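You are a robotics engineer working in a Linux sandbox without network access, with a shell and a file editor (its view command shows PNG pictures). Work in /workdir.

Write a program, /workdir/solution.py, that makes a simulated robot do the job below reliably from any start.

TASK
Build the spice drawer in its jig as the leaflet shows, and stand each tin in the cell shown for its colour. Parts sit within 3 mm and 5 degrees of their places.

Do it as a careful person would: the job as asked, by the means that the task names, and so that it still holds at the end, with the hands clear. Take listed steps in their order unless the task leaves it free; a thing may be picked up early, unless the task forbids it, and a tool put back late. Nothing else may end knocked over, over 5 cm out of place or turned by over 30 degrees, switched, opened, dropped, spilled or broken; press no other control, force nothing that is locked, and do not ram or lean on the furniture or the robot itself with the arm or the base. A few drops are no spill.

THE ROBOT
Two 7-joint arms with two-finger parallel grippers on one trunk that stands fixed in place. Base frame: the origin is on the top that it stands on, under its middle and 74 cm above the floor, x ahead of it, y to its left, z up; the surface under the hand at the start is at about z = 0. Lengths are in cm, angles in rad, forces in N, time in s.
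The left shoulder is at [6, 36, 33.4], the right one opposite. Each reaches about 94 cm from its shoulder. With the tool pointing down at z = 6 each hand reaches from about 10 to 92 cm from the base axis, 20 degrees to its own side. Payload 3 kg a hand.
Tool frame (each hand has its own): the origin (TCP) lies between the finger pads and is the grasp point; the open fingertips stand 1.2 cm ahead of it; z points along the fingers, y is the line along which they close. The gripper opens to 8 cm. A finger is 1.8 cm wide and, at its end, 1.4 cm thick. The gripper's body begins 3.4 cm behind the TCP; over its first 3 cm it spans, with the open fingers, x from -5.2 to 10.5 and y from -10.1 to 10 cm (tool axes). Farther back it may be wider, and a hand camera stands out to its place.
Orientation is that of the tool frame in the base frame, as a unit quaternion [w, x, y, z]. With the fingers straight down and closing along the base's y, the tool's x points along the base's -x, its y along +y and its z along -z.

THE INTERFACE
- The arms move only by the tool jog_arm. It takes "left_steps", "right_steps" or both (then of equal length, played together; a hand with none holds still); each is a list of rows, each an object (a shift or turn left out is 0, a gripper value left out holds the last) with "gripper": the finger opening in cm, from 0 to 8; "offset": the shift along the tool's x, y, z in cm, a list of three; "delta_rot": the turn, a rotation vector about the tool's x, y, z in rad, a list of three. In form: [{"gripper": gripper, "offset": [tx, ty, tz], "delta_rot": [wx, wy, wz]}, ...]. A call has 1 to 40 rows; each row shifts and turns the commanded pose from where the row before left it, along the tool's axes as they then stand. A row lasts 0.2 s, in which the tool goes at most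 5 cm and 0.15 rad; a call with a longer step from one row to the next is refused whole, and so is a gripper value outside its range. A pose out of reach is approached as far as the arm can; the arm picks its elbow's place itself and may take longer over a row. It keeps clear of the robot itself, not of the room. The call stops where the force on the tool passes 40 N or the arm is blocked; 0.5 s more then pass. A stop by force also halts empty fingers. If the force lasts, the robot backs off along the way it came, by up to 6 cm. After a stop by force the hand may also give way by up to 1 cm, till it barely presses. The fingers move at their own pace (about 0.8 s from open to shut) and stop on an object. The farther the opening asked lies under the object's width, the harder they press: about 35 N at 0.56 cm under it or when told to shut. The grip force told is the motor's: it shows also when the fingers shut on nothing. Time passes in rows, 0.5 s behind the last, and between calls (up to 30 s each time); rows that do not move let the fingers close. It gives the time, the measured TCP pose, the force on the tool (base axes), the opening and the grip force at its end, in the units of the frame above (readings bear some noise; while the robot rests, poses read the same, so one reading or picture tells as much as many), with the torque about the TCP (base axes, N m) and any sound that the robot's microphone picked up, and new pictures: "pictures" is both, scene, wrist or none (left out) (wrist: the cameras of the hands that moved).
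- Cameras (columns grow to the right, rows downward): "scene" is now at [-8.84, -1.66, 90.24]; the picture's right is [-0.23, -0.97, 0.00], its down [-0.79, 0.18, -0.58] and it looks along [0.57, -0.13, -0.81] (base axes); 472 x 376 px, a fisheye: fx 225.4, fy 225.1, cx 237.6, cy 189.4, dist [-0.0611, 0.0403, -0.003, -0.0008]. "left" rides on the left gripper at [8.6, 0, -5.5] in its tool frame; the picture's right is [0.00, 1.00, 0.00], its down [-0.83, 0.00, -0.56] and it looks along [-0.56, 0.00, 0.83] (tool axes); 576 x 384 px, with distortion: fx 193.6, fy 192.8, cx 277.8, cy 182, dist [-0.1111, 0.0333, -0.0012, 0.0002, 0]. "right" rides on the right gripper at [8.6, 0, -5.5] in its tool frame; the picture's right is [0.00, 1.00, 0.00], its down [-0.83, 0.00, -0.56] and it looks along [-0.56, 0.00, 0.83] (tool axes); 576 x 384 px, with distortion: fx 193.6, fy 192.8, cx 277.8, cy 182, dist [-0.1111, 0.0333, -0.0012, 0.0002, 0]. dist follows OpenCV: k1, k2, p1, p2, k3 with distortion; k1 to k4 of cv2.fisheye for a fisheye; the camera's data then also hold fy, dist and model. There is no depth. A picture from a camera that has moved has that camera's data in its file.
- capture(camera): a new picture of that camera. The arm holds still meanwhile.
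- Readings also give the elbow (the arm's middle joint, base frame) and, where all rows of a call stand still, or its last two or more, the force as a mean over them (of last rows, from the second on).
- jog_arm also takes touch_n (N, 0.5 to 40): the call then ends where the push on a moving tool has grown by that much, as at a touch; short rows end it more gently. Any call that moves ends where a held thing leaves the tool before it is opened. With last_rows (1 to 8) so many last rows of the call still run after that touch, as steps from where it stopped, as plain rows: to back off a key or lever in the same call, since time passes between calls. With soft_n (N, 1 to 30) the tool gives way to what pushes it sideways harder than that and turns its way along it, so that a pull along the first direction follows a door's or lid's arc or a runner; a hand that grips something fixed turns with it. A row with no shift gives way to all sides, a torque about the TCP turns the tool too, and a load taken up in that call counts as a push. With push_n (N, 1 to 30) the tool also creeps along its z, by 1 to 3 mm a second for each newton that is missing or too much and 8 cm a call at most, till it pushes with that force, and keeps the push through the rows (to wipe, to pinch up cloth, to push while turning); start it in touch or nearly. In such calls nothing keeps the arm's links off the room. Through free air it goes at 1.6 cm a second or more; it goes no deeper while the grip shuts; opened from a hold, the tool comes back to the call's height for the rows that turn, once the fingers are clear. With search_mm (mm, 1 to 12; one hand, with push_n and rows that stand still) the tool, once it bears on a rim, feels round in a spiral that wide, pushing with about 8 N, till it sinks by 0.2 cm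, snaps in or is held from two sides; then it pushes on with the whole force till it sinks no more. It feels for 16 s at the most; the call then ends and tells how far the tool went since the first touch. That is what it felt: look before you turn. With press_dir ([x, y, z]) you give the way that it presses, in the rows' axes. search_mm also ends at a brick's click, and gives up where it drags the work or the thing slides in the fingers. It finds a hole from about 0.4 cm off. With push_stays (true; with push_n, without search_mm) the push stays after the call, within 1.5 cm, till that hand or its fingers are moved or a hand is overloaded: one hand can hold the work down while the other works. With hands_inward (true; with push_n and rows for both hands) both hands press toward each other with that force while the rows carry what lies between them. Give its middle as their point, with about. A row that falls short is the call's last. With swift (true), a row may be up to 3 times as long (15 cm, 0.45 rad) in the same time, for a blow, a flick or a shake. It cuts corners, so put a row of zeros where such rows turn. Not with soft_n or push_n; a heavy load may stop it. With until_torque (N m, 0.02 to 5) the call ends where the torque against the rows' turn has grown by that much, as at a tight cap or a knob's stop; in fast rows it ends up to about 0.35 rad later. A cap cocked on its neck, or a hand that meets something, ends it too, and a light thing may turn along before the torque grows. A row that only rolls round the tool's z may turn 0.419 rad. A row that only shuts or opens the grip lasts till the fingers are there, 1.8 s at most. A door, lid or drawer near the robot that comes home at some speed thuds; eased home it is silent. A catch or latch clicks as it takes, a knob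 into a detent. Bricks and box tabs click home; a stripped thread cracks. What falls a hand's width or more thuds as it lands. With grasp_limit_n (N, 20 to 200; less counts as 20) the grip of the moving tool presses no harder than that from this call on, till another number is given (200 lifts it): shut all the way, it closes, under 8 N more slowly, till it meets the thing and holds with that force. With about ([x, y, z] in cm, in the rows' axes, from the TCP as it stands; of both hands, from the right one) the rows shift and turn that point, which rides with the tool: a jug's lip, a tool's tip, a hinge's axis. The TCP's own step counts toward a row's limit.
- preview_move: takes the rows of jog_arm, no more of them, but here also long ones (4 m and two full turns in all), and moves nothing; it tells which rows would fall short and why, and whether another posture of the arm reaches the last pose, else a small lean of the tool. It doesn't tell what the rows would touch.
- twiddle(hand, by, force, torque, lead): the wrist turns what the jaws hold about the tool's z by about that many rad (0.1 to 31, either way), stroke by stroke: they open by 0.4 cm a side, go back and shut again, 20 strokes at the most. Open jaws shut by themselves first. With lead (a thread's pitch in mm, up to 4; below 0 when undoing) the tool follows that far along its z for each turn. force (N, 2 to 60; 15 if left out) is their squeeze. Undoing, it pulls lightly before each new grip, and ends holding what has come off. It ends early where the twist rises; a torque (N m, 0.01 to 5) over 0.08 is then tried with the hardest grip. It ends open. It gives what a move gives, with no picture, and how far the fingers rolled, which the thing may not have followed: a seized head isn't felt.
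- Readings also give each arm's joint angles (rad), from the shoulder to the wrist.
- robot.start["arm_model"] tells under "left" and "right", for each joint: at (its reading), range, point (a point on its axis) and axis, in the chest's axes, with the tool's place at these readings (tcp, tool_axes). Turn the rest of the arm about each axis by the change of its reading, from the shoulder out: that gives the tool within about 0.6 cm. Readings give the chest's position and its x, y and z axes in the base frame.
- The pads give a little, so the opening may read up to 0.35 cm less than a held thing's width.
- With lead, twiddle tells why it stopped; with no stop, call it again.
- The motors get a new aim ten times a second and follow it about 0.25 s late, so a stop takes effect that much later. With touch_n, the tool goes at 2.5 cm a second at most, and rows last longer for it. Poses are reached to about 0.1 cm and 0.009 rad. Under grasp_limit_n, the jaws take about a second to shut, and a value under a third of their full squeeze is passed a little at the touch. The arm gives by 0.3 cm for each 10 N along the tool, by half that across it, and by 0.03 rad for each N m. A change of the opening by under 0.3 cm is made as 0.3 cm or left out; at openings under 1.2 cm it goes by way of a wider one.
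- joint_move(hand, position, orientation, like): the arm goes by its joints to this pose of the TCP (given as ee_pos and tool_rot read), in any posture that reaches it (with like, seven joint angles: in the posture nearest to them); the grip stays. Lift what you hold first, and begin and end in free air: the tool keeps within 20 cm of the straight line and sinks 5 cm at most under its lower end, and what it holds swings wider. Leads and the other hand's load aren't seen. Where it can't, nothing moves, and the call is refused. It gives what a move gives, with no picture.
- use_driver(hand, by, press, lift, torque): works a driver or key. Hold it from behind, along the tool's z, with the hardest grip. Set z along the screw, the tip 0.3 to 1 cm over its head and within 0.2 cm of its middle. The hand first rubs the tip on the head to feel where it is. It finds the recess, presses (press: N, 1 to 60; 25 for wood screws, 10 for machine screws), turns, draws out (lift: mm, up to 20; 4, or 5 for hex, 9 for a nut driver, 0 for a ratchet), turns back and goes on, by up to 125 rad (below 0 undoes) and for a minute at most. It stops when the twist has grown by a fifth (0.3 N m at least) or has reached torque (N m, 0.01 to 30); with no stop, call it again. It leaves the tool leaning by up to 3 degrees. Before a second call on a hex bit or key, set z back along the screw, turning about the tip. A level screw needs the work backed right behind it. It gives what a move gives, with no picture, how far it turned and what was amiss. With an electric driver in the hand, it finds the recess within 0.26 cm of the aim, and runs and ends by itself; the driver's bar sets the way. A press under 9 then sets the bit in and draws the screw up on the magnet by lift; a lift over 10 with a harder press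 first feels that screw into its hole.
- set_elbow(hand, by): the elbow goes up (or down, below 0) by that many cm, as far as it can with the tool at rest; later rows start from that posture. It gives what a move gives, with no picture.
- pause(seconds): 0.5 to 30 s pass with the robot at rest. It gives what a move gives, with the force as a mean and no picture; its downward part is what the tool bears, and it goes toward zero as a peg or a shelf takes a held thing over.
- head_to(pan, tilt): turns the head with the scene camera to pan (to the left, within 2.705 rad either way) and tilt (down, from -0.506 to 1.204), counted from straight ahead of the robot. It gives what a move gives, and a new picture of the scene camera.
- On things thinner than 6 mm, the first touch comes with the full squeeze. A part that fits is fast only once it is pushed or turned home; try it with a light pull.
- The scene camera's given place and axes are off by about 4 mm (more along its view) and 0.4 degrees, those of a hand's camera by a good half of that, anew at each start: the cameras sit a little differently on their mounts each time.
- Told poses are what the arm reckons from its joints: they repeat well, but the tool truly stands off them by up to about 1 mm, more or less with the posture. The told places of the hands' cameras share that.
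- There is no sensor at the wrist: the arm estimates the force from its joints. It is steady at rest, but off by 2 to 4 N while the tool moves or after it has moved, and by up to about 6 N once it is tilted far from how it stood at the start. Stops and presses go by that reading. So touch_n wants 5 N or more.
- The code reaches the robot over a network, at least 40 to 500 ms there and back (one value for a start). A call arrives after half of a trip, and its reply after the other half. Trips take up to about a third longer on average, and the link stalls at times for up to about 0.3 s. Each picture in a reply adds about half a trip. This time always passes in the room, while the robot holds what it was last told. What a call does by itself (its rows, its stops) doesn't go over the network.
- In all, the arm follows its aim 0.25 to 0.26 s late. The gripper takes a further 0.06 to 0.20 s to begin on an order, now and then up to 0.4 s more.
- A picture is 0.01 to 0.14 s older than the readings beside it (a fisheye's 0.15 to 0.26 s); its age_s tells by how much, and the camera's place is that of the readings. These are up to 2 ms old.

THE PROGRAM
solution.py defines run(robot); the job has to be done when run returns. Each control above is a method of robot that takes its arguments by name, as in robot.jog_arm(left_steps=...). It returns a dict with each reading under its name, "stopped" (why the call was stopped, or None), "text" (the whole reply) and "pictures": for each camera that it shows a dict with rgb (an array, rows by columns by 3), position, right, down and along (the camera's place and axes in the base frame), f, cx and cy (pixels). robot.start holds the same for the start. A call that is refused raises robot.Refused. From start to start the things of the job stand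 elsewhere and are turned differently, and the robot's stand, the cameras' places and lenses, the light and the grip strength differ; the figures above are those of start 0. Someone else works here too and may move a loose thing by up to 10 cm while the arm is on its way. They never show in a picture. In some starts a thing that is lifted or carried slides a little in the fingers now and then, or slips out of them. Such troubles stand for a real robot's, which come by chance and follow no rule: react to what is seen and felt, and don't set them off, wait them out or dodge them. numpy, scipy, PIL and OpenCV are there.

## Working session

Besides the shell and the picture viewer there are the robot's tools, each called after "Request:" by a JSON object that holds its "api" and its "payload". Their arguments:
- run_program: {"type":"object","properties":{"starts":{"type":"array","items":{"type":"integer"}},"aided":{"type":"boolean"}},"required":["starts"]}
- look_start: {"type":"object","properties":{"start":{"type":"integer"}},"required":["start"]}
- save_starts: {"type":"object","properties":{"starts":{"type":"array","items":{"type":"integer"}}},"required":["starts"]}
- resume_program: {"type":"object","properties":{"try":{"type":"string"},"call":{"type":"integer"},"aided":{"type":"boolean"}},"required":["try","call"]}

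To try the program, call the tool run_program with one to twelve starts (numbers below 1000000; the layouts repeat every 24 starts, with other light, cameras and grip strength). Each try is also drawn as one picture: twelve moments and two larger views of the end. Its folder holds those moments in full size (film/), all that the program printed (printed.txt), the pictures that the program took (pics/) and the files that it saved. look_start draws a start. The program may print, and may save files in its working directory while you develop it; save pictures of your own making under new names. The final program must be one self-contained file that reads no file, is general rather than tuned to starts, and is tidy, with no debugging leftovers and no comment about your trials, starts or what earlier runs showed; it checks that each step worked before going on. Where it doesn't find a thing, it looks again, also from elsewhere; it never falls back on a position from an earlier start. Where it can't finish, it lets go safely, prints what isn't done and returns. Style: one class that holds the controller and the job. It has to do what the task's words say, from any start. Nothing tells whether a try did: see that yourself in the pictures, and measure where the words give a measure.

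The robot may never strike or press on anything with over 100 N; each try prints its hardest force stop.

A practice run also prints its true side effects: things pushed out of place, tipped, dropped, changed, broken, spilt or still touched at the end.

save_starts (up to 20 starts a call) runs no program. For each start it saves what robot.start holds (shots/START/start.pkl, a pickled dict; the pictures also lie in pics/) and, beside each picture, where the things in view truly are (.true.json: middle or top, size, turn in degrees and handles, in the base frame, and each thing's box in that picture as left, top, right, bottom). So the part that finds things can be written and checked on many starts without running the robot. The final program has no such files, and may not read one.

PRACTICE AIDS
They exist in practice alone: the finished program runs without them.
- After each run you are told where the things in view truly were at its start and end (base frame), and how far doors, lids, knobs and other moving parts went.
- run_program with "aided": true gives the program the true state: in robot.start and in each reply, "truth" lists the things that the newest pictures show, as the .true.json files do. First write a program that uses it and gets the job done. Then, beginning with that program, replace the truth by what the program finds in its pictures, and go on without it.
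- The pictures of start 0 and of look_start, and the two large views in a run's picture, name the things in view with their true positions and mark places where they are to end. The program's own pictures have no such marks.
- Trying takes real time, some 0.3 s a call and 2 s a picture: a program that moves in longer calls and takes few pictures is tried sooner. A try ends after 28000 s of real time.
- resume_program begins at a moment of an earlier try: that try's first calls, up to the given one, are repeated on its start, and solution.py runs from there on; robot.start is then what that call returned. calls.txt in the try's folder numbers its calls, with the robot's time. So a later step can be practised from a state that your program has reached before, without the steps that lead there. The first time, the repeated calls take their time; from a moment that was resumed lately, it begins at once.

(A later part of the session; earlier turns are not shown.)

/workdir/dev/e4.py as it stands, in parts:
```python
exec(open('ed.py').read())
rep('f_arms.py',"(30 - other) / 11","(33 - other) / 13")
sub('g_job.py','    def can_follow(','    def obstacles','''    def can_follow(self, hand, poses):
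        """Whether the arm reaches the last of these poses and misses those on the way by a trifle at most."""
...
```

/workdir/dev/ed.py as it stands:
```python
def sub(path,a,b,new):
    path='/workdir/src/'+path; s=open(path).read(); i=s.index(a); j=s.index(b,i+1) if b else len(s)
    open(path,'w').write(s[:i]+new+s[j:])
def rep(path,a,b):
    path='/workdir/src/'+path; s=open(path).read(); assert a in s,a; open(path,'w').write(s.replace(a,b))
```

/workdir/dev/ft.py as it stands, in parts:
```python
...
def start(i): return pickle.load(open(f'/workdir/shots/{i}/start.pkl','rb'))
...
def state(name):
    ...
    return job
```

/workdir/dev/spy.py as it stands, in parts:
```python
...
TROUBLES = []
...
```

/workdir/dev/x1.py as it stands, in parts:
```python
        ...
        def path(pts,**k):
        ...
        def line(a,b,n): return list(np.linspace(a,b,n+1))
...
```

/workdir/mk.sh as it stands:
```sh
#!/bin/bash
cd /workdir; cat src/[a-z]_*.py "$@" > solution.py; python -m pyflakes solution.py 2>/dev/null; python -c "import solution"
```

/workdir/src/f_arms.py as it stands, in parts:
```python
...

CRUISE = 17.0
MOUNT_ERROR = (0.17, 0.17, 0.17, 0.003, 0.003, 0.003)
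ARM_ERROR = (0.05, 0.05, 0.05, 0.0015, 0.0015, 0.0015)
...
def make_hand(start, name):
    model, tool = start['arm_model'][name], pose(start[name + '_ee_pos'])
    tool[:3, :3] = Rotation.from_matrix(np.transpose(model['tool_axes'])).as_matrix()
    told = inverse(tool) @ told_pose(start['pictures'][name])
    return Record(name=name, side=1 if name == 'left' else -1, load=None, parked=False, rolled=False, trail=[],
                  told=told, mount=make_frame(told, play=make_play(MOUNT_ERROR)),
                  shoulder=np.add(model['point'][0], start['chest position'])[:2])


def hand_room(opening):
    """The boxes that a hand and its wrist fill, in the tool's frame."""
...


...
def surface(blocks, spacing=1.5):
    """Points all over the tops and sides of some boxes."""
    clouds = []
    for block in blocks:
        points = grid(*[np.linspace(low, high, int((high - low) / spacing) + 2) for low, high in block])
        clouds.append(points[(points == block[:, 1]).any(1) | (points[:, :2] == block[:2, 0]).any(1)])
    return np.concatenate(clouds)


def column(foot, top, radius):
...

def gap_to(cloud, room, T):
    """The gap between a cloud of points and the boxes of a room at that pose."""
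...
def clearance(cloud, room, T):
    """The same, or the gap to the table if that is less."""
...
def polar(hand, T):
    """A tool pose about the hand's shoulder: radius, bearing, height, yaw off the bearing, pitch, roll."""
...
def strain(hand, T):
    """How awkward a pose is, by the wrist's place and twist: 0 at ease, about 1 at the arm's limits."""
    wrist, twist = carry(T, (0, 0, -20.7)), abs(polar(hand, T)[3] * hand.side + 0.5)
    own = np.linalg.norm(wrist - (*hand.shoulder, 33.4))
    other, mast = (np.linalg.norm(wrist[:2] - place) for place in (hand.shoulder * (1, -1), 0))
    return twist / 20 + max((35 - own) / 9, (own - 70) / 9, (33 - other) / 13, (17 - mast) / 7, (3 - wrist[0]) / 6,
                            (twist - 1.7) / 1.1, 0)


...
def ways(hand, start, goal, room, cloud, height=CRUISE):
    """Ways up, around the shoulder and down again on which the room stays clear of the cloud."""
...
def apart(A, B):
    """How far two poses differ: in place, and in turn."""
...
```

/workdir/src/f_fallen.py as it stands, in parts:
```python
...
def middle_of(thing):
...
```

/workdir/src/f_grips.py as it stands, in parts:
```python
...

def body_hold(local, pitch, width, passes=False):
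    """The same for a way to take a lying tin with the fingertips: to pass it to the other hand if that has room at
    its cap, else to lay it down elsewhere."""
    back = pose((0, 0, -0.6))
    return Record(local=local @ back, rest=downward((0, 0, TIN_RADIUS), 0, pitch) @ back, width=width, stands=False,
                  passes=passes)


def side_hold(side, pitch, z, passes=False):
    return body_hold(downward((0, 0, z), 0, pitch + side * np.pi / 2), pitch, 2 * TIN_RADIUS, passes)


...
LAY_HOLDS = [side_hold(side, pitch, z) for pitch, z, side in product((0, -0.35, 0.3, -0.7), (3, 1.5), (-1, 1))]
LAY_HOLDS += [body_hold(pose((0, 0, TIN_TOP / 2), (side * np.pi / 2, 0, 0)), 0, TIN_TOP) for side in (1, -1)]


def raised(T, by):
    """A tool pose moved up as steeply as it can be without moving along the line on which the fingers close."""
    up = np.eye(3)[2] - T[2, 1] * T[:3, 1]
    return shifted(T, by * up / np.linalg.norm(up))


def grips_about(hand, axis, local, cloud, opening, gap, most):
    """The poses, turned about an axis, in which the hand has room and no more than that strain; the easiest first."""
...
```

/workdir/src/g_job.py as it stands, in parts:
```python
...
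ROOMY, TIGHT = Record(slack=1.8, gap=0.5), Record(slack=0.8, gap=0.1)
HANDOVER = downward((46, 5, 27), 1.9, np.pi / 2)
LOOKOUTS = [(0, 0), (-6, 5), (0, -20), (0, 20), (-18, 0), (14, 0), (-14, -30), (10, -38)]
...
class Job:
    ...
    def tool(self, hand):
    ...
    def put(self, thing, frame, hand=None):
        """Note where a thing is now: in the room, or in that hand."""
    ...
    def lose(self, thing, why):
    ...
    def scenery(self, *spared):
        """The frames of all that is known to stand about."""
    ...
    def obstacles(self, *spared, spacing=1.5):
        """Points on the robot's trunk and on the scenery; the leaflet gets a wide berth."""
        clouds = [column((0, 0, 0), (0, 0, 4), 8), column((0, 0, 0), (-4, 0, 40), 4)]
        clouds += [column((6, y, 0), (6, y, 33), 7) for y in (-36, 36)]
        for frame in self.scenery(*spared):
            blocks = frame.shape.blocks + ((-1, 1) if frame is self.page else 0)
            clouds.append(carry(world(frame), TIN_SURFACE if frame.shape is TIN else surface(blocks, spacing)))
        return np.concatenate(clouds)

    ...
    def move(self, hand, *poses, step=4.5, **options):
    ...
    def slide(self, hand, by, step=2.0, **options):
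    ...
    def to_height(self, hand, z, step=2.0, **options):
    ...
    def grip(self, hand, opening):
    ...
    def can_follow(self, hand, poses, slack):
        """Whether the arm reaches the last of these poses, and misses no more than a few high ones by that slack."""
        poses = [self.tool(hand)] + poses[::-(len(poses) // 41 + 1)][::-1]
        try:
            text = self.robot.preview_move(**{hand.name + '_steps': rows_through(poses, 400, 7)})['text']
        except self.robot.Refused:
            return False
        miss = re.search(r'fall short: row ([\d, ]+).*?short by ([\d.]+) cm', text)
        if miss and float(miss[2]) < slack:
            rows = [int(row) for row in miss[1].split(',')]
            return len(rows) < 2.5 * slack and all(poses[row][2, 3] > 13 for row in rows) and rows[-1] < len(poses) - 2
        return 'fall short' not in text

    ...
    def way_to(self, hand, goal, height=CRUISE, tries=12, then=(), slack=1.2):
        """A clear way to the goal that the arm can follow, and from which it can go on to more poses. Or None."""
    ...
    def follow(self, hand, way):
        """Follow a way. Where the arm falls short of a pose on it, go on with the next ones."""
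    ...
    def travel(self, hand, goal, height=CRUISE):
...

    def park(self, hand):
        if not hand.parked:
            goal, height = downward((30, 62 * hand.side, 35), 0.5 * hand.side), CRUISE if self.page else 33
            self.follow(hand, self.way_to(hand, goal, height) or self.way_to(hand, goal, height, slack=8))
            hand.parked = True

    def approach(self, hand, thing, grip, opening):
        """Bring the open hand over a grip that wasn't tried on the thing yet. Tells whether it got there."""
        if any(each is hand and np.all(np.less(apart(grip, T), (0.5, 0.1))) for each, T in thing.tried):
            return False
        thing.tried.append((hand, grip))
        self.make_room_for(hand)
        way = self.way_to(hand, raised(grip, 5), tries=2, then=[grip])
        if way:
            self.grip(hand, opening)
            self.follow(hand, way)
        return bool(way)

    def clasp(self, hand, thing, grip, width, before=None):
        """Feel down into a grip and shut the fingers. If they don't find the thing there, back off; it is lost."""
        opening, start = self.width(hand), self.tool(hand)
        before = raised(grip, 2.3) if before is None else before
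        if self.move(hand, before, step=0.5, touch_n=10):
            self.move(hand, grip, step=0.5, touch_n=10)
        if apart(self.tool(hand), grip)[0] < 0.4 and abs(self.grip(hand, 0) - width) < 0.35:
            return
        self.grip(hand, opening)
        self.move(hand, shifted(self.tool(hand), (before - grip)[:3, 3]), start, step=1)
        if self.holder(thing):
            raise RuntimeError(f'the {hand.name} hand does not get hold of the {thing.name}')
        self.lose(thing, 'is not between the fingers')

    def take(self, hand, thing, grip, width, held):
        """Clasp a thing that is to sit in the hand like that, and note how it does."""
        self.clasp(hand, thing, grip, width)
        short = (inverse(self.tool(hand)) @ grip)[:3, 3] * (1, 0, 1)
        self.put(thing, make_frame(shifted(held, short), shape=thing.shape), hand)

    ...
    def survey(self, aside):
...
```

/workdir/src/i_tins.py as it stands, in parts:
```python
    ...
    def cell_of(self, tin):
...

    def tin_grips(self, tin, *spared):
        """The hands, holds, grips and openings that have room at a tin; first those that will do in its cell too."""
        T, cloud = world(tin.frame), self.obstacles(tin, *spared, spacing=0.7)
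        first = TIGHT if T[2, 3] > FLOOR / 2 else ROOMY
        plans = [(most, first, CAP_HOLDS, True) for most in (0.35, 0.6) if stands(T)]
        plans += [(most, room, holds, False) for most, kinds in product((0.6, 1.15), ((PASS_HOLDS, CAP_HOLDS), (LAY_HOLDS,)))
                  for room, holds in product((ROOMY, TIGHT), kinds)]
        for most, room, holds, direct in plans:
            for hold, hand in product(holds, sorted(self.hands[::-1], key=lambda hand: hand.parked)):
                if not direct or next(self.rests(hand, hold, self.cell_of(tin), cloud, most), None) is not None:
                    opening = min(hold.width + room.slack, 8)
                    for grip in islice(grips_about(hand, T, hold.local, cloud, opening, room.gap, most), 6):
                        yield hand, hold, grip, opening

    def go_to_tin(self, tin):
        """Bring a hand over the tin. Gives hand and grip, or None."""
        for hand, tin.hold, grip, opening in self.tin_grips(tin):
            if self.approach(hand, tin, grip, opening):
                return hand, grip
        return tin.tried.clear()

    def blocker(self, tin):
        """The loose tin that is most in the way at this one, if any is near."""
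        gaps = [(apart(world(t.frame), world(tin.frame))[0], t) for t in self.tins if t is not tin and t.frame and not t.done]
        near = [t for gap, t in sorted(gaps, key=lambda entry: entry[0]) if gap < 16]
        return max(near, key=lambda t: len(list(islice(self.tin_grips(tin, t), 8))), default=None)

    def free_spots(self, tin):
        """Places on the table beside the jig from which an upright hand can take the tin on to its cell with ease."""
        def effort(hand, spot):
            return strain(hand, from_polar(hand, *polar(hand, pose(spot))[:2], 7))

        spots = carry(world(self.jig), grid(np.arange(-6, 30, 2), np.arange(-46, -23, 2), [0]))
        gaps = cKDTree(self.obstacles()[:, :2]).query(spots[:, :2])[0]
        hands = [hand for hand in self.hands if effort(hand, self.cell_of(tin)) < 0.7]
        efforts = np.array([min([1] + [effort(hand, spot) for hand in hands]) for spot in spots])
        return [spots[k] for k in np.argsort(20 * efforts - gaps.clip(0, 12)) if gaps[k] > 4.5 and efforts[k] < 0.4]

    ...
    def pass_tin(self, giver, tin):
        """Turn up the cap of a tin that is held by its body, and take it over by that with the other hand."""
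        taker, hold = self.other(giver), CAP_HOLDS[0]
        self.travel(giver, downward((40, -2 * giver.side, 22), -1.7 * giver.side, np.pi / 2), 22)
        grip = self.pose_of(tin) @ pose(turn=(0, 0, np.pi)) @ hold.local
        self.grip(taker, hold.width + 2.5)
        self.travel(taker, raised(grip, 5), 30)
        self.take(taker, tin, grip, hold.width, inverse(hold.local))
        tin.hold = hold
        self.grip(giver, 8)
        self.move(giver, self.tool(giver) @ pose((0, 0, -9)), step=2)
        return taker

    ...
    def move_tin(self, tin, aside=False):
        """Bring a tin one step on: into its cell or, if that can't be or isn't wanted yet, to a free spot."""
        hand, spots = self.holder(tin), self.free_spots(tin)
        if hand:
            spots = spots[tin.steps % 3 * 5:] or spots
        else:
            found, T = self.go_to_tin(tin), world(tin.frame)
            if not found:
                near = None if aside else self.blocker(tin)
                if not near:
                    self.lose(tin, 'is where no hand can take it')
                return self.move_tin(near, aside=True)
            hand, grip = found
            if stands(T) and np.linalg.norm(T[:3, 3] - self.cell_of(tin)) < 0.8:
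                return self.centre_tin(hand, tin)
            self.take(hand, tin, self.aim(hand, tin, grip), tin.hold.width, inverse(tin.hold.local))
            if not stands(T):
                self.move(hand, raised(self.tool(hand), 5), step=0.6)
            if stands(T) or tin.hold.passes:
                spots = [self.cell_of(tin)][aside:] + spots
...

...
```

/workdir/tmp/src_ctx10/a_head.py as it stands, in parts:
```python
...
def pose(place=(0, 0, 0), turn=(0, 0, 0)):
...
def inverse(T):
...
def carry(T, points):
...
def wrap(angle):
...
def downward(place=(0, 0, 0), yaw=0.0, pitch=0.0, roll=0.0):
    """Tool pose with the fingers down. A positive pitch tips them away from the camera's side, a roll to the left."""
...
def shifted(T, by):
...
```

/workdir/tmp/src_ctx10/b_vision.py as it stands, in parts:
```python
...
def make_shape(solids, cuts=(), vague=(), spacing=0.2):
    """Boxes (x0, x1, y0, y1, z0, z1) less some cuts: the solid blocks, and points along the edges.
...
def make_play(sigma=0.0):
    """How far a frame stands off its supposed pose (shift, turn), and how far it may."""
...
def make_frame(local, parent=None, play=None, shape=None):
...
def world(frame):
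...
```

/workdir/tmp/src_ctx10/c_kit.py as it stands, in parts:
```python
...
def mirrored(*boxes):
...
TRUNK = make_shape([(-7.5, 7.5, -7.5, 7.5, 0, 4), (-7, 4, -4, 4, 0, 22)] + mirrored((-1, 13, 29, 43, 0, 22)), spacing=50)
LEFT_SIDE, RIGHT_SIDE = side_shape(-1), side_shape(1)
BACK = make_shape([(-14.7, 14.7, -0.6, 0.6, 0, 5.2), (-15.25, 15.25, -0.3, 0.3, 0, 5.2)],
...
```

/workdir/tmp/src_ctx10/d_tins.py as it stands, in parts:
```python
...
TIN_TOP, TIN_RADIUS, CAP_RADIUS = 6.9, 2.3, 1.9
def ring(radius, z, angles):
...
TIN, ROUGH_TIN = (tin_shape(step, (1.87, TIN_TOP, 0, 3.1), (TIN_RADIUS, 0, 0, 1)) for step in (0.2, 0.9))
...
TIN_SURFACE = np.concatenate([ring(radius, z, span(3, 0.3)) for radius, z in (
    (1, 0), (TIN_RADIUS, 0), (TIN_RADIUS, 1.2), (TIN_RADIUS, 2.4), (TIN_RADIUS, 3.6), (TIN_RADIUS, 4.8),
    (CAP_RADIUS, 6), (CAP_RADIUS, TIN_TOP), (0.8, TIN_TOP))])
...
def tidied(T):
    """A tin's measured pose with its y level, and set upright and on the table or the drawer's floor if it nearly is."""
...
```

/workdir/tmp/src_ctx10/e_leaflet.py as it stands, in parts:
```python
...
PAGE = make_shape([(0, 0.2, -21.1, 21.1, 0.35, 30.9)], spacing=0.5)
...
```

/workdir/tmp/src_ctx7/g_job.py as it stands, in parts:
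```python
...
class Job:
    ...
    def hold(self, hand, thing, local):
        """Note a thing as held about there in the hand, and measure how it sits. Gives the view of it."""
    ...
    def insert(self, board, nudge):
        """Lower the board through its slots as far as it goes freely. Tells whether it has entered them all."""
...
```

```bash
cd /workdir/dev && cp -r ../src ../tmp/src_ctx11 && python - <<'E'
from ed import *
sub('c_kit.py','TRUNK = ','LEFT_SIDE, RIGHT_SIDE',"""MAST = [(-4.5, 4.5, -2, 2, 0, 7), (-2, 2, -4.5, 4.5, 0, 7), (-3.5, 3.5, -3.5, 3.5, 0, 7), (-7, 7, -3, 3, 7, 10.5)]
TRUNK = make_shape(MAST + [(-5, 2, -2, 2, 10, 22)] + mirrored((-1, 13, 29, 43, 0, 22)), spacing=50)
""")
sub('g_job.py','        """Points on the robot','            clouds.append(','''        """Points on the robot's trunk and on the scenery; the leaflet gets a wider berth."""
        clouds = [surface(np.reshape(MAST, (-1, 3, 2))), column((0, 0, 0), (-4, 0, 40), 4)]
        clouds += [column((6, y, 0), (6, y, 33), 7) for y in (-36, 36)]
        for frame in self.scenery(*spared):
            blocks = frame.shape.blocks + np.multiply((-0.6, 0.6), spacing * (frame is self.page))
''')
rep('g_job.py',"HANDOVER = downward((46, 5, 27), 1.9, np.pi / 2)","HANDOVER = downward((40, 5, 27), 1.9, np.pi / 2)")
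rep('g_job.py','''        poses = [self.tool(hand)] + poses[::-(len(poses) // 41 + 1)][::-1]
''','''        poses = [self.tool(hand)] + poses[::-(len(poses) // 41 + 1)][::-1]
        if self.page:
            gaps = [gap_to(carry(T, [WRIST]), PAGE.blocks, world(self.page)) for T in poses]
            if min(gaps) < min(FOREARM_BERTH, gaps[0] - 0.5):
                return False
''')
rep('g_job.py','"""Whether the arm reaches the last of these poses, and misses no more than a few high ones by that slack."""','''"""Whether the arm reaches the last of these poses, misses no more than a few high ones by that slack, and
        stays off the leaflet."""''')
rep('f_arms.py',"CRUISE = 17.0\n","CRUISE, WRIST, FOREARM_BERTH = 17.0, (0, 0, -20.7), 14.0\n")
rep('f_arms.py',"carry(T, (0, 0, -20.7))","carry(T, WRIST)")
rep('f_arms.py',"told=told, mount=make_frame(told, play=make_play(MOUNT_ERROR)),","told=told, mount=make_frame(told, play=make_play(MOUNT_ERROR)), posture=start[name + '_joint angles'],")
sub('g_job.py','    def park(self','    def approach(','''    def park(self, hand):
        """Move a hand out to its own side. An arm that has wound itself up is unwound by its joints, high up."""
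        if hand.parked:
            return
        goal, height = downward((30, 62 * hand.side, 35), 0.5 * hand.side), CRUISE if self.page else 33
        if way := self.way_to(hand, goal, height) or self.way_to(hand, goal, height, slack=8):
            self.follow(hand, way)
        else:
            self.move(hand, *next(ways(hand, self.tool(hand), goal, self.room(hand), self.obstacles(), 35), []))
            if self.tool(hand)[2, 3] < 25:
                raise RuntimeError(f'the {hand.name} hand cannot get away')
            turn = np.roll(Rotation.from_matrix(goal[:3, :3]).as_quat(), 1)
            self.now = self.robot.joint_move(hand=hand.name, position=goal[:3, 3].tolist(), orientation=turn.tolist(),
                                             like=hand.posture)
        hand.parked = not self.now['stopped']

''')
rep('g_job.py','''        if apart(self.tool(hand), grip)[0] < 0.4 and abs(self.grip(hand, 0) - width) < 0.35:
            return
''','''        if apart(self.tool(hand), grip)[0] < 0.4 and abs(self.grip(hand, 0) - width) < 0.35:
            if apart(self.tool(hand), grip)[0] < 0.7:
                return
''')
rep('i_tins.py',"downward((40, -2 * giver.side, 22), -1.7 * giver.side, np.pi / 2), 22)","downward((38, -2 * giver.side, 21), -1.7 * giver.side, 1.05), 21)")
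rep('i_tins.py',"        self.travel(taker, raised(grip, 5), 30)\n        self.take(taker, tin, grip, hold.width, inverse(hold.local))","        self.travel(taker, grip @ pose((0, 0, -5)), 30)\n        self.take(taker, tin, grip, hold.width, inverse(hold.local), grip @ pose((0, 0, -2.3)))")
rep('g_job.py',"def take(self, hand, thing, grip, width, held):","def take(self, hand, thing, grip, width, held, before=None):")
rep('g_job.py',"        self.clasp(hand, thing, grip, width)\n        short","        self.clasp(hand, thing, grip, width, before)\n        short")
sub('f_grips.py','def body_hold','def side_hold','''def body_hold(local, pitch, width, passes=False, short=0.6):
    """The same for a way to take a lying tin with the fingertips, that far short of its axis: to pass it to the other
    hand if that has room at its cap, else to lay it down elsewhere."""
    back = pose((0, 0, -short))
    return Record(local=local @ back, rest=downward((0, 0, TIN_RADIUS), 0, pitch) @ back, width=width, stands=False,
                  passes=passes)


''')
sub('f_grips.py','LAY_HOLDS += ','\n\n\ndef raised','''LAY_HOLDS += [body_hold(pose((0, 0, TIN_TOP / 2), (side * np.pi / 2, 0, 0)), 0, TIN_TOP, short=short)
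              for short, side in product((0.6, 1.4, 2.1), (1, -1))]''')
open('/workdir/src/f_grips.py','a').write('''

def strokes(hands, T, cloud):
    """Ways for shut fingers to push a tin that lies as T out into the open: hand, first and last pose."""
    own, room, middle = carry(T, TIN_SURFACE), hand_room(0), carry(T, (0, 0, TIN_TOP / 2))
    cloud = cloud[np.linalg.norm(cloud - middle, axis=1) < 40]
    tree, ways_out = cKDTree(cloud), []
    for way in ring(1, 0, np.arange(16) * np.pi / 8):
        gaps = [tree.query(own + far * way)[0].min() for far in range(6)]
        if min(gaps) > min(gaps[0], 0.6) - 0.15 and gaps[-1] > gaps[0] + 0.5 and middle[0] + 5 * way[0] > 6:
            ways_out.append((gaps[-1], way))
    for _, way in sorted(ways_out, key=lambda entry: -entry[0]):
        for pitch, z, yaw, hand in product((0, -0.4, 0.4, -0.8), (3, 4.2), np.arange(24) * np.pi / 12, hands):
            starts = (downward((*(middle - back * way)[:2], z), yaw, pitch) for back in np.arange(3.4, 7, 0.3))
            if strain(hand, downward((*middle[:2], z), yaw, pitch)) < 0.8:
                first = next((S for S in starts if gap_to(own, room, S) > 0.2), None)
                if first is not None and all(clearance(cloud, room, S) > 0.15 for S in (
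                        first, *[raised(first, up) for up in (2, 5, 10)], *[shifted(first, far * way) for far in (2, 4, 5.5)])):
                    yield hand, first, shifted(first, 5.5 * way)
''')
E
cat > cover.py <<'E'
from ft import *
job=state(sys.argv[1]); K=int(sys.argv[2]); rng=np.random.default_rng(int(sys.argv[3]))
for h in job.hands: h.load=None
for k,t in enumerate(job.tins): t.frame=make_frame(pose(job.cell_of(t)),shape=TIN) if k<K else None; t.done=k<K
tin=job.tins[9]; cloud=job.obstacles(spacing=0.4); tree=cKDTree(cloud); J=world(job.jig); fine=job.obstacles(spacing=0.7)
out=[]; t0=time.time(); ts=[]
while len(out)<int(sys.argv[4]):
    p=carry(J,(rng.uniform(-30,30),rng.uniform(-32,12),TIN_RADIUS)); T=tidied(pose(p,(0,0,rng.uniform(-np.pi,np.pi)))@pose(turn=(0,np.pi/2,0))@inverse(middle_of(tin)))
    q=carry(inverse(J),p)
    if -2<q[0]<18.5 and abs(q[1])<16 or q[0]>25 and abs(q[1]+2)<21 or np.hypot(*p[:2])<6: continue
    d=tree.query(carry(T,TIN_SURFACE))[0].min()
    if d<0.2 or d>0.9 or tree.query(p)[0]<2.2: continue
    tin.frame=make_frame(T,shape=TIN); g=next(job.tin_grips(tin),None); s=None
    if g is None: t1=time.time(); s=next(strokes(job.hands,T,fine),None); ts.append(time.time()-t1)
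    out.append((T,s,None if g is None else (g[0].name,g[1].stands,g[1].passes)))
print('no grip',sum(o[2] is None for o in out),'no stroke',sum(o[2] is None and o[1] is None for o in out),len(out),time.time()-t0,max(ts))
im=np.full((560,660,3),255,np.uint8); f=lambda p:(int((30-p[1])*9+20),int((66-p[0])*8))
for p in cloud[::3]: cv2.circle(im,f(p),0,(170,170,170),-1)
for T,s,g in out:
    c=((0,0,255) if s is None else (255,0,255)) if g is None else (0,160,0) if g[1] or g[2] else (255,150,0)
    cv2.line(im,f(T[:3,3]),f(carry(T,(0,0,6.9))),c,2 if g is None else 1); cv2.circle(im,f(carry(T,(0,0,6.9))),3,c,-1)
    if s: cv2.arrowedLine(im,f(s[1][:3,3]),f(s[2][:3,3]),(0,0,0),1)
cv2.imwrite(f'/workdir/tmp/cov{sys.argv[3]}.png',im)
E
export OMP_NUM_THREADS=1 OPENBLAS_NUM_THREADS=1; (python cover.py 032_start74_400 5 1 110 & python cover.py 032_start80_408 8 2 110; wait); python -c "
import cv2,numpy as np; cv2.imwrite('/workdir/tmp/m.png',np.hstack([cv2.imread('/workdir/tmp/cov%d.png'%k) for k in (1,2)]))"
cat > /tmp/a.py <<'E'
import sys; sys.path.insert(0,'/workdir/dev')
from ft import *
for name,k in (('034_start77_422',1),('034_start76_580',3),('034_start74_838',8)):
    job=state(name); tin=job.tins[k]; T=tin.lost if not tin.frame else world(tin.frame); tin.frame=make_frame(T,shape=TIN)
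    G=list(job.tin_grips(tin)); print(name,'grips',len(G), G and (G[0][0].name,polar(G[0][0],G[0][2]),G[0][3]))
    s=next(strokes(job.hands,T,job.obstacles(tin,spacing=.7)),None); print(s and (s[0].name,s[1][:3,3],s[2][:3,3],polar(s[0],s[1])))
E
python /tmp/a.py
```

```text
no grip 14 no stroke 12 110 162.94173765182495 8.559637784957886
no grip 37 no stroke 28 110 234.31019282341003 10.774518013000488
034_start77_422 grips 8 ('right', array([54.516,  0.395,  6.955, -0.521,  0.363,  0.153]), 4.6)
None
034_start76_580 grips 0 []
None
034_start74_838 grips 0 []
None
```

View /workdir/tmp/m.png

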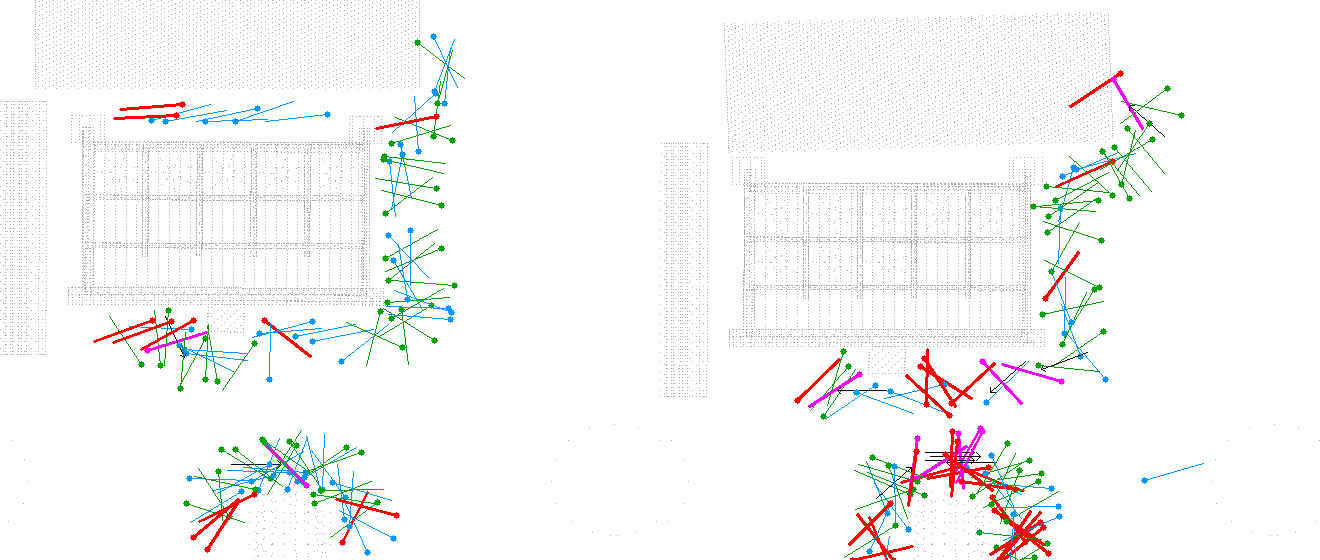

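```bash
cd /workdir && cat > dev/dragtest.py <<'E'
def script(job):
    job.survey(0); hand = job.right; R = job.robot
    P = np.array([world(t.frame)[:3, 3] for t in job.tins])
    def room(k): return min(np.sort(np.linalg.norm(P - P[k], axis=1))[1], 30) - 5 * (P[k, 0] < 35)
    k = max(range(10), key=room); tin = job.tins[k]; p = P[k]; print('tin', p, room(k))
    for j in range(10):
        if j != k and np.linalg.norm(P[j] - p) < 17: job.tins[j].near = True; job.move_tin(job.tins[j])
    job.grip(hand, 0); job.travel(hand, downward((p[0] + 4.5, p[1], 12), 0.3)); job.to_height(hand, 6.8); job.slide(hand, (-6, 0, 0), 0.5); job.to_height(hand, 12)
    job.put(tin, None); last = [p]
    def truth():
        R.pause(seconds=1); r = R.capture(camera='right'); t = min((t for t in r['truth'] if 'tin' in t['name'] and t['tilt'] > 45), key=lambda t: np.linalg.norm(np.subtract(t['centre'], last[0])))
        last[0] = c = np.array(t['centre']); a = np.radians(t['yaw'] + 90); return c, np.array([np.cos(a), np.sin(a), 0])
    for force, along, across, step, yawq in ((6, 4, 0, .3, 0), (6, -4, 0, .3, 0), (12, 4, 0, .3, 0), (6, 0, 4, .3, 0), (6, 0, -4, .3, 0), (6, -4, 4, .3, 0), (6, 0, -4, 1.0, 0), (6, 0, 7, .3, 0), (6, 3, -3, .3, 1), (6, -4, 0, .3, 1)):
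        c, ax = truth(); side = np.cross((0, 0, 1), ax); yaw = np.arctan2(ax[1], ax[0]) + yawq * np.pi / 2; yaw = wrap(2 * (yaw - 0.4)) / 2 + 0.4
        top = c - side * np.sign(across) * (0.6 if yawq else 1.0)
        job.move(hand, downward((*top[:2], 9), yaw), step=2); job.to_height(hand, 6.3, 0.5); job.to_height(hand, 5.2, 0.1, touch_n=force); z = job.tool(hand)[2, 3]; F = job.now['right_wrist_force']
        ok = job.slide(hand, along * ax + across * side, step, touch_n=15); F2 = job.now['right_wrist_force']; job.to_height(hand, 10, 1)
        c2, ax2 = truth(); TROUBLES.append('F%d want %d %d step %.1f q%d z %.2f F %s %s ok %s: along %.1f across %.1f turn %.0f\n' % (force, along, across, step, yawq, z, F, F2, ok, (c2 - c) @ ax, (c2 - c) @ side, np.degrees(np.arcsin(np.cross(ax, ax2)[2]))))
E
cat tmp/o0 tmp/o1; ls tmp/h | wc -l; ./mk.sh dev/spy.py dev/dragtest.py
```

```text
30
```

Request:
{"api": "run_program", "payload": {"starts": [74], "aided": true}}

```text
start 74: the program ran to its end; ended at 178 s after 98 calls; force stops 0; side effects: none; picture: runs/037_start74/film.png
truly, at the start (base frame, cm): drawer side middle [37.1, 28.5, 3.2], turned 0.0 degrees; drawer side middle [37.1, 32.2, 3.2], turned 0.0 degrees; drawer back middle [37.5, 35.9, 3.2], turned 0.0 degrees; long divider middle [37.5, 39.6, 2.4], turned 0.0 degrees; long divider middle [37.5, 43.3, 2.4], turned 0.0 degrees; short divider middle [29.0, 47.0, 2.4], turned 0.0 degrees; short divider middle [29.0, 50.7, 2.4], turned 0.0 degrees; short divider middle [45.9, 47.0, 2.4], turned 0.0 degrees; short divider middle [45.9, 50.7, 2.4], turned 0.0 degrees; paprika tin middle [28.0, -36.7, 3.5], turned -134.0 degrees; sage tin middle [59.5, -24.4, 3.5], turned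 -97.0 degrees; turmeric tin middle [18.9, -12.3, 3.5], turned -73.0 degrees; pepper tin middle [20.2, -4.6, 3.5], turned -21.0 degrees; mace tin middle [42.9, -44.6, 3.5], turned -119.0 degrees; juniper tin middle [40.0, -19.8, 3.5], turned 16.0 degrees; salt tin middle [20.0, 12.7, 3.5], turned 116.0 degrees
truly, at the end (base frame, cm): drawer side middle [37.1, 28.5, 3.2], turned 0.0 degrees; drawer side middle [37.1, 32.2, 3.2], turned 0.0 degrees; drawer back middle [37.5, 35.9, 3.2], turned 0.0 degrees; long divider middle [37.5, 39.6, 2.4], turned 0.0 degrees; long divider middle [37.5, 43.3, 2.4], turned 0.0 degrees; short divider middle [29.0, 47.0, 2.4], turned 0.0 degrees; short divider middle [29.0, 50.7, 2.4], turned 0.0 degrees; short divider middle [45.9, 47.0, 2.4], turned 0.0 degrees; short divider middle [45.9, 50.7, 2.4], turned 0.0 degrees; paprika tin middle [44.5, 19.0, 4.3], turned 46.0 degrees; sage tin middle [59.5, -24.4, 3.5], turned -97.0 degrees; turmeric tin middle [18.9, -12.3, 3.5], turned -73.0 degrees; pepper tin middle [20.2, -4.6, 3.5], turned -21.0 degrees; mace tin middle [38.4, -45.5, 3.5], turned -106.0 degrees; juniper tin middle [40.0, -19.8, 3.5], turned 16.0 degrees; salt tin middle [20.0, 12.7, 3.5], turned 116.0 degrees
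END|0|2|cpu 12|ValueError('min() iterable argument is empty')
```

```bash
cd /workdir && python - <<'E'
s=open('dev/dragtest.py').read()
a=s.index("    job.grip(hand, 0); job.travel"); b=s.index("    job.put(tin, None)")
s=s[:a]+"""    job.grip(hand, 6); job.travel(hand, downward((p[0], p[1], 12), 0.3)); job.to_height(hand, 6.6); job.grip(hand, 0); job.to_height(hand, 10)
    job.move(hand, downward((p[0] + 4, p[1] + 8, 10), 0.3, -1.0)); job.to_height(hand, 5.0, 0.3, touch_n=8); job.grip(hand, 7); job.to_height(hand, 12); job.move(hand, downward((p[0], p[1] + 8, 14), 0.3)); job.grip(hand, 0); p = p + (0, 8, 0)
"""+s[b:]
open('dev/dragtest.py','w').write(s)
E
./mk.sh dev/spy.py dev/dragtest.py
```

```text
(no output)
```

Request:
{"api": "run_program", "payload": {"starts": [74], "aided": true}}

```text
start 74: the program ran to its end; ended at 343 s after 191 calls; force stops 0; side effects: none; picture: runs/038_start74/film.png
truly, at the start (base frame, cm): drawer side middle [37.1, 28.5, 3.2], turned 0.0 degrees; drawer side middle [37.1, 32.2, 3.2], turned 0.0 degrees; drawer back middle [37.5, 35.9, 3.2], turned 0.0 degrees; long divider middle [37.5, 39.6, 2.4], turned 0.0 degrees; long divider middle [37.5, 43.3, 2.4], turned 0.0 degrees; short divider middle [29.0, 47.0, 2.4], turned 0.0 degrees; short divider middle [29.0, 50.7, 2.4], turned 0.0 degrees; short divider middle [45.9, 47.0, 2.4], turned 0.0 degrees; short divider middle [45.9, 50.7, 2.4], turned 0.0 degrees; paprika tin middle [28.0, -36.7, 3.5], turned -134.0 degrees; sage tin middle [59.5, -24.4, 3.5], turned -97.0 degrees; turmeric tin middle [18.9, -12.3, 3.5], turned -73.0 degrees; pepper tin middle [20.2, -4.6, 3.5], turned -21.0 degrees; mace tin middle [42.9, -44.6, 3.5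], turned -119.0 degrees; juniper tin middle [40.0, -19.8, 3.5], turned 16.0 degrees; salt tin middle [20.0, 12.7, 3.5], turned 116.0 degrees
truly, at the end (base frame, cm): drawer side middle [37.1, 28.5, 3.2], turned 0.0 degrees; drawer side middle [37.1, 32.2, 3.2], turned 0.0 degrees; drawer back middle [37.5, 35.9, 3.2], turned 0.0 degrees; long divider middle [37.5, 39.6, 2.4], turned 0.0 degrees; long divider middle [37.5, 43.3, 2.4], turned 0.0 degrees; short divider middle [29.0, 47.0, 2.4], turned 0.0 degrees; short divider middle [29.0, 50.7, 2.4], turned 0.0 degrees; short divider middle [45.9, 47.0, 2.4], turned 0.0 degrees; short divider middle [45.9, 50.7, 2.4], turned 0.0 degrees; paprika tin middle [44.5, 19.0, 4.3], turned 47.0 degrees; sage tin middle [59.5, -24.4, 3.5], turned -97.0 degrees; turmeric tin middle [18.9, -12.3, 3.5], turned -73.0 degrees; pepper tin middle [20.2, -4.6, 3.5], turned -21.0 degrees; mace tin middle [43.4, -37.8, 2.3], turned -71.0 degrees; juniper tin middle [40.0, -19.8, 3.5], turned 16.0 degrees; salt tin middle [20.0, 12.7, 3.5], turned 116.0 degrees
END|0|2|cpu 13||F6 want 4 0 step 0.3 q0 z 5.76 F [-0.1, 2.7, -0.9] [-2.4, 0.2, -0.3] ok True: along -0.1 across 0.1 turn 0
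|F6 want -4 0 step 0.3 q0 z 5.75 F [0.7, 1.4, -1.5] [-1.2, 2.0, -1.6] ok True: along 0.1 across -0.0 turn 0
|F12 want 4 0 step 0.3 q0 z 5.74 F [0.0, 3.1, 0.1] [-1.4, 2.5, -1.5] ok True: along -0.1 across 0.0 turn -1
|F6 want 0 4 step 0.3 q0 z 5.75 F [0.5, 0.5, -0.5] [3.5, -0.5, -1.0] ok True: along -0.1 across 0.9 turn 0
|F6 want 0 -4 step 0.3 q0 z 5.74 F [0.8, 2.4, 1.3] [-1.2, 4.1, 1.5] ok True: along 0.0 across -2.9 turn 0
|F6 want -4 4 step 0.3 q0 z 5.72 F [-1.7, 0.8, 1.7] [0.4, 0.7, 0.7] ok True: along -1.9 across 1.2 turn 0
|F6 want 0 -4 step 1.0 q0 z 5.74 F [-0.7, 3.0, 1.9] [-1.2, 0.8, -2.1] ok True: along -0.0 across -0.1 turn 0
|F6 want 0 7 step 0.3 q0 z 5.75 F [-0.9, 1.0, 1.6] [0.6, -0.3, -3.0] ok True: along 0.0 across 1.0 turn 0
|F6 want 3 -3 step 0.3 q1 z 5.73 F [-0.8, 0.4, 0.2] [-1.3, 2.8, -1.6] ok True: along 0.3 across -0.7 turn 2
|F6 want -4 0 step 0.3 q1 z 5.74 F [-2.1, -0.3, -0.6] [0.4, 3.5, -1.2] ok True: along -0.4 across 0.0 turn 0
```

```bash
cd /workdir && python - <<'E'
s=open('dev/dragtest.py').read()
a=s.index("    for force, along"); b=s.index("        c, ax = truth(); side")
s=s[:a]+"    for force, along, across, step, yawq in ((.2, 4, 0, .3, 0), (.2, -4, 0, .3, 0), (.2, 0, 4, .3, 0), (.2, 0, -4, .3, 0), (.2, 4, 4, .3, 0), (.2, 0, -7, .3, 0), (.2, -4, 2.5, .3, 1), (6, 4, 0, .3, 0), (6, -4, -4, .3, 0), (6, 0, 7, .3, 0), (6, 3, -3, .3, 1)):\n"+s[b:]
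s=s.replace("0.1, touch_n=force)","0.1, touch_n=8)").replace("ok = job.slide(hand, along * ax + across * side, step, touch_n=15);","force < 1 and job.slide(hand, (0, 0, -force)); F = job.now['right_wrist_force']; ok = job.slide(hand, along * ax + across * side, step, **({'touch_n': 15} if force < 1 else {'push_n': force}));").replace("'F%d want","'F%.1f want")
open('dev/dragtest.py','w').write(s)
E
./mk.sh dev/spy.py dev/dragtest.py
```

```text
(no output)
```

Request:
{"api": "run_program", "payload": {"starts": [74], "aided": true}}

```text
start 74: the program ran to its end; ended at 369 s after 207 calls; force stops 2, the hardest at 40 N; side effects: none; picture: runs/039_start74/film.png
truly, at the start (base frame, cm): drawer side middle [37.1, 28.5, 3.2], turned 0.0 degrees; drawer side middle [37.1, 32.2, 3.2], turned 0.0 degrees; drawer back middle [37.5, 35.9, 3.2], turned 0.0 degrees; long divider middle [37.5, 39.6, 2.4], turned 0.0 degrees; long divider middle [37.5, 43.3, 2.4], turned 0.0 degrees; short divider middle [29.0, 47.0, 2.4], turned 0.0 degrees; short divider middle [29.0, 50.7, 2.4], turned 0.0 degrees; short divider middle [45.9, 47.0, 2.4], turned 0.0 degrees; short divider middle [45.9, 50.7, 2.4], turned 0.0 degrees; paprika tin middle [28.0, -36.7, 3.5], turned -134.0 degrees; sage tin middle [59.5, -24.4, 3.5], turned -97.0 degrees; turmeric tin middle [18.9, -12.3, 3.5], turned -73.0 degrees; pepper tin middle [20.2, -4.6, 3.5], turned -21.0 degrees; mace tin middle [42.9, -44.6, 3.5], turned -119.0 degrees; juniper tin middle [40.0, -19.8, 3.5], turned 16.0 degrees; salt tin middle [20.0, 12.7, 3.5], turned 116.0 degrees
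truly, at the end (base frame, cm): drawer side middle [37.1, 28.5, 3.2], turned 0.0 degrees; drawer side middle [37.1, 32.2, 3.2], turned 0.0 degrees; drawer back middle [37.5, 35.9, 3.2], turned 0.0 degrees; long divider middle [37.5, 39.6, 2.4], turned 0.0 degrees; long divider middle [37.5, 43.3, 2.4], turned 0.0 degrees; short divider middle [29.0, 47.0, 2.4], turned 0.0 degrees; short divider middle [29.0, 50.7, 2.4], turned 0.0 degrees; short divider middle [45.9, 47.0, 2.4], turned 0.0 degrees; short divider middle [45.9, 50.7, 2.4], turned 0.0 degrees; paprika tin middle [44.5, 19.0, 4.3], turned 46.0 degrees; sage tin middle [59.5, -24.4, 3.5], turned -97.0 degrees; turmeric tin middle [18.9, -12.3, 3.5], turned -73.0 degrees; pepper tin middle [20.2, -4.6, 3.5], turned -21.0 degrees; mace tin middle [37.4, -28.0, 2.3], turned 108.0 degrees; juniper tin middle [40.0, -19.8, 3.5], turned 16.0 degrees; salt tin middle [20.0, 12.7, 3.5], turned 116.0 degrees
END|0|2|cpu 14||F0.2 want 4 0 step 0.3 q0 z 5.85 F [-1.9, 4.0, 5.9] [-2.9, 1.1, 4.4] ok True: along 4.0 across 0.2 turn 0
|F0.2 want -4 0 step 0.3 q0 z 5.74 F [-2.8, 4.0, 5.2] [4.8, 2.2, 4.1] ok True: along -4.0 across 0.0 turn 0
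|F0.2 want 0 4 step 0.3 q0 z 5.75 F [-3.0, 2.8, 4.1] [-2.4, -1.5, 8.3] ok True: along -0.0 across 1.8 turn 0
|F0.2 want 0 -4 step 0.3 q0 z 5.74 F [-2.9, 0.5, 5.8] [-1.5, -1.5, 4.8] ok True: along -0.1 across -1.9 turn 0
|F0.2 want 4 4 step 0.3 q0 z 5.73 F [-0.7, 2.7, 5.4] [0.7, 3.7, 4.3] ok True: along 4.0 across 2.2 turn 0
|F0.2 want 0 -7 step 0.3 q0 z 5.73 F [-1.3, -0.5, 6.0] [-1.8, -0.4, -1.3] ok True: along -0.0 across -3.6 turn 0
|F0.2 want -4 2 step 0.3 q1 z 5.74 F [-2.9, 0.1, 8.0] [-1.6, 2.0, 0.4] ok False: along -2.1 across 1.4 turn 0
|F6.0 want 4 0 step 0.3 q0 z 5.75 F [-0.8, 1.3, 0.1] [0.8, 4.0, 6.5] ok True: along 3.9 across -0.0 turn 0
|F6.0 want -4 -4 step 0.3 q0 z 5.74 F [0.4, 1.3, 1.8] [-2.1, -1.4, 8.4] ok True: along -3.9 across -3.9 turn 0
|F6.0 want 0 7 step 0.3 q0 z 5.75 F [-1.3, -0.7, 1.1] [-4.7, -0.3, 11.5] ok False: along 0.0 across 0.0 turn 0
|F6.0 want 3 -3 step 0.3 q1 z 5.75 F [-1.8, 2.1, 0.5] [2.9, -0.7, 6.1] ok True: along 2.9 across -3.0 turn 0
```

```bash
cd /workdir/dev && python - <<'E'
from ed import *
sub('f_grips.py','def strokes',None,'''def strokes(T, cloud):
    """The strokes by which fingers on top of a tin that lies as T can draw it aside, each with the pose that the tin
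    gets; the most freeing first. Along its axis it slides with the fingers, across it rolls half as far."""
    def clashes(S):
        x, y, z = carry(inverse(S), cloud).T
        return np.sum((np.hypot(x, y) < np.where(z < 4.8, TIN_RADIUS, CAP_RADIUS) - 0.3) & (z > 0.2) & (z < TIN_TOP - 0.2))

    axis, walls, found = T[:3, 2] * (1, 1, 0), cKDTree(cloud[cloud[:, 2] > T[2, 3]]), []
    for along, across in product((-5, -2.5, 0, 2.5, 5), (-2.5, 0, 2.5)):
        slide, roll = along * axis, across * np.cross((0, 0, 1), axis)
        way = [shifted(T, (slide + roll) * part) for part in (0.3, 0.6, 1)]
        if (along or across) and max(map(clashes, way)) <= clashes(T) and way[-1][0, 3] > 2:
            found.append((walls.query(carry(way[-1], TIN_SURFACE))[0].mean(), slide + 2 * roll, way[-1]))
    return [(stroke, S) for _, stroke, S in sorted(found, key=lambda entry: -entry[0])]


def presses(hands, T, stroke, cloud):
    """The hands and poses in which shut fingers have room to press on top of a tin that lies as T, for that stroke."""
    top = carry(T, (0, 0, 2.4)) + (0, 0, TIN_RADIUS - 0.2) - 0.1 * stroke
    for pitch, hand in product((0, -0.35, 0.35, -0.7), hands):
        local = downward((0, 0, 1.2 * np.cos(pitch) + 0.9 * np.sin(abs(pitch))), 0, pitch)
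        for first in islice(grips_about(hand, pose(top), local, cloud, 0, 0.15, 0.9), 12):
            if all(clearance(cloud, hand_room(0), shifted(first, stroke * part)) > 0.15 for part in (0.3, 0.6, 1)):
                yield hand, first
''')
rep('i_tins.py','''    def tin_grips(self, tin, *spared):
        """The hands, holds, grips and openings that have room at a tin; first those that will do in its cell too."""
        T, cloud = world(tin.frame), self.obstacles(tin, *spared, spacing=0.7)
''','''    def tin_grips(self, tin, T, *spared):
        """The hands, holds, grips and openings that have room at a tin as T; first those that do in its cell too."""
        cloud = self.obstacles(tin, *spared, spacing=0.7)
''')
rep('i_tins.py',"in self.tin_grips(tin):","in self.tin_grips(tin, world(tin.frame)):")
sub('i_tins.py','    def blocker(','    def free_spots','''    def drag_tin(self, tin):
        """Press on a lying tin and draw it to where a hand can take it, or at least into the open, if that can be."""
        T, cloud = world(tin.frame), self.obstacles(tin, spacing=0.7)
        for stroke, _ in sorted(strokes(T, cloud), key=lambda entry: not any(self.tin_grips(tin, entry[1]))):
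            for hand, first in islice(presses(self.hands[::-1], T, stroke, cloud), 6):
                if self.approach(hand, tin, first, 0):
                    self.move(hand, raised(first, 1.5), step=0.5, touch_n=10)
                    if not self.to_height(hand, first[2, 3] - 0.6, 0.1, touch_n=8):
                        self.slide(hand, (0, 0, -0.2))
                        self.slide(hand, stroke, 0.3, touch_n=15)
                    self.slide(hand, (0, 0, 5), 1)
                    self.lose(tin, 'has been drawn aside')

    def free_tin(self, tin):
        """Make room at a tin that no hand can take: move the loose tin that is most in the way, or draw it aside."""
        T = world(tin.frame)
        gaps = [(apart(world(t.frame), T)[0], t) for t in self.tins if t is not tin and t.frame and not t.done]
        near = [(len(list(islice(self.tin_grips(tin, T, t), 8))), -gap, t) for gap, t in gaps if gap < 16]
        gain, _, blocker = max(near, key=lambda entry: entry[:2], default=(0, 0, None))
        if not gain and abs(T[2, 2]) < 0.3:
            self.drag_tin(tin)
        if not blocker:
            self.lose(tin, 'is where no hand can take it')
        self.move_tin(blocker, aside=True)

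''')
sub('i_tins.py','            if not found:\n','            hand, grip = found','''            if not found:
                return self.lose(tin, 'is where no hand can take it') if aside else self.free_tin(tin)
''')
E
sed -i 's/g=next(job.tin_grips(tin),None)/g=next(job.tin_grips(tin,T),None)/; s/s=next(strokes(job.hands,T,fine),None)/s=next(((h,f,shifted(f,k),any(job.tin_grips(tin,S))) for k,S in sorted(strokes(T,fine),key=lambda e:not any(job.tin_grips(tin,e[1]))) for h,f in presses(job.hands,T,k,fine)),None)/; s/(0,0,255) if s is None else (255,0,255)/(0,0,255) if s is None else (255,0,255) if s[3] else (0,140,255)/' cover.py
export OMP_NUM_THREADS=1 OPENBLAS_NUM_THREADS=1; cat ../tmp/o0 ../tmp/o1; pgrep -f harvest;  (python cover.py 032_start74_400 5 1 90 & python cover.py 032_start80_408 8 2 60; wait); python -c "
import cv2,numpy as np; cv2.imwrite('/workdir/tmp/m.png',np.hstack([cv2.imread('/workdir/tmp/cov%d.png'%k) for k in (1,2)]))"
cat > /tmp/a.py <<'E'
import sys; sys.path.insert(0,'/workdir/dev')
from ft import *
for name,k in (('034_start76_580',3),('034_start74_838',8)):
    job=state(name); tin=job.tins[k]; T=tin.lost if not tin.frame else world(tin.frame); tin.frame=make_frame(T,shape=TIN); fine=job.obstacles(tin,spacing=.7)
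    for k,S in strokes(T,fine): p=next(presses(job.hands,T,k,fine),None); print(name,k,any(job.tin_grips(tin,S)),p and (p[0].name,polar(*p)))
E
python /tmp/a.py
```

```text
11494
11495
no grip 9 no stroke 3 90 150.02374696731567 19.53598403930664
no grip 21 no stroke 15 60 244.2203984260559 22.801398038864136
034_start76_580 [-6.434 -2.91   0.   ] True ('left', array([67.398, -0.876,  5.543,  0.527,  0.   ,  0.   ]))
034_start76_580 [-5.553 -0.574  0.   ] True ('left', array([67.522, -0.879,  5.543,  0.53 ,  0.   ,  0.   ]))
034_start76_580 [-1.762 -4.672  0.   ] True ('left', array([66.964, -0.88 ,  5.543,  0.531,  0.   ,  0.   ]))
034_start76_580 [-4.672  1.762  0.   ] True ('left', array([67.646, -0.883,  5.543,  0.534,  0.   ,  0.   ]))
034_start76_580 [-0.881 -2.336  0.   ] True ('left', array([67.089, -0.883,  5.543,  0.534,  0.   ,  0.   ]))
```

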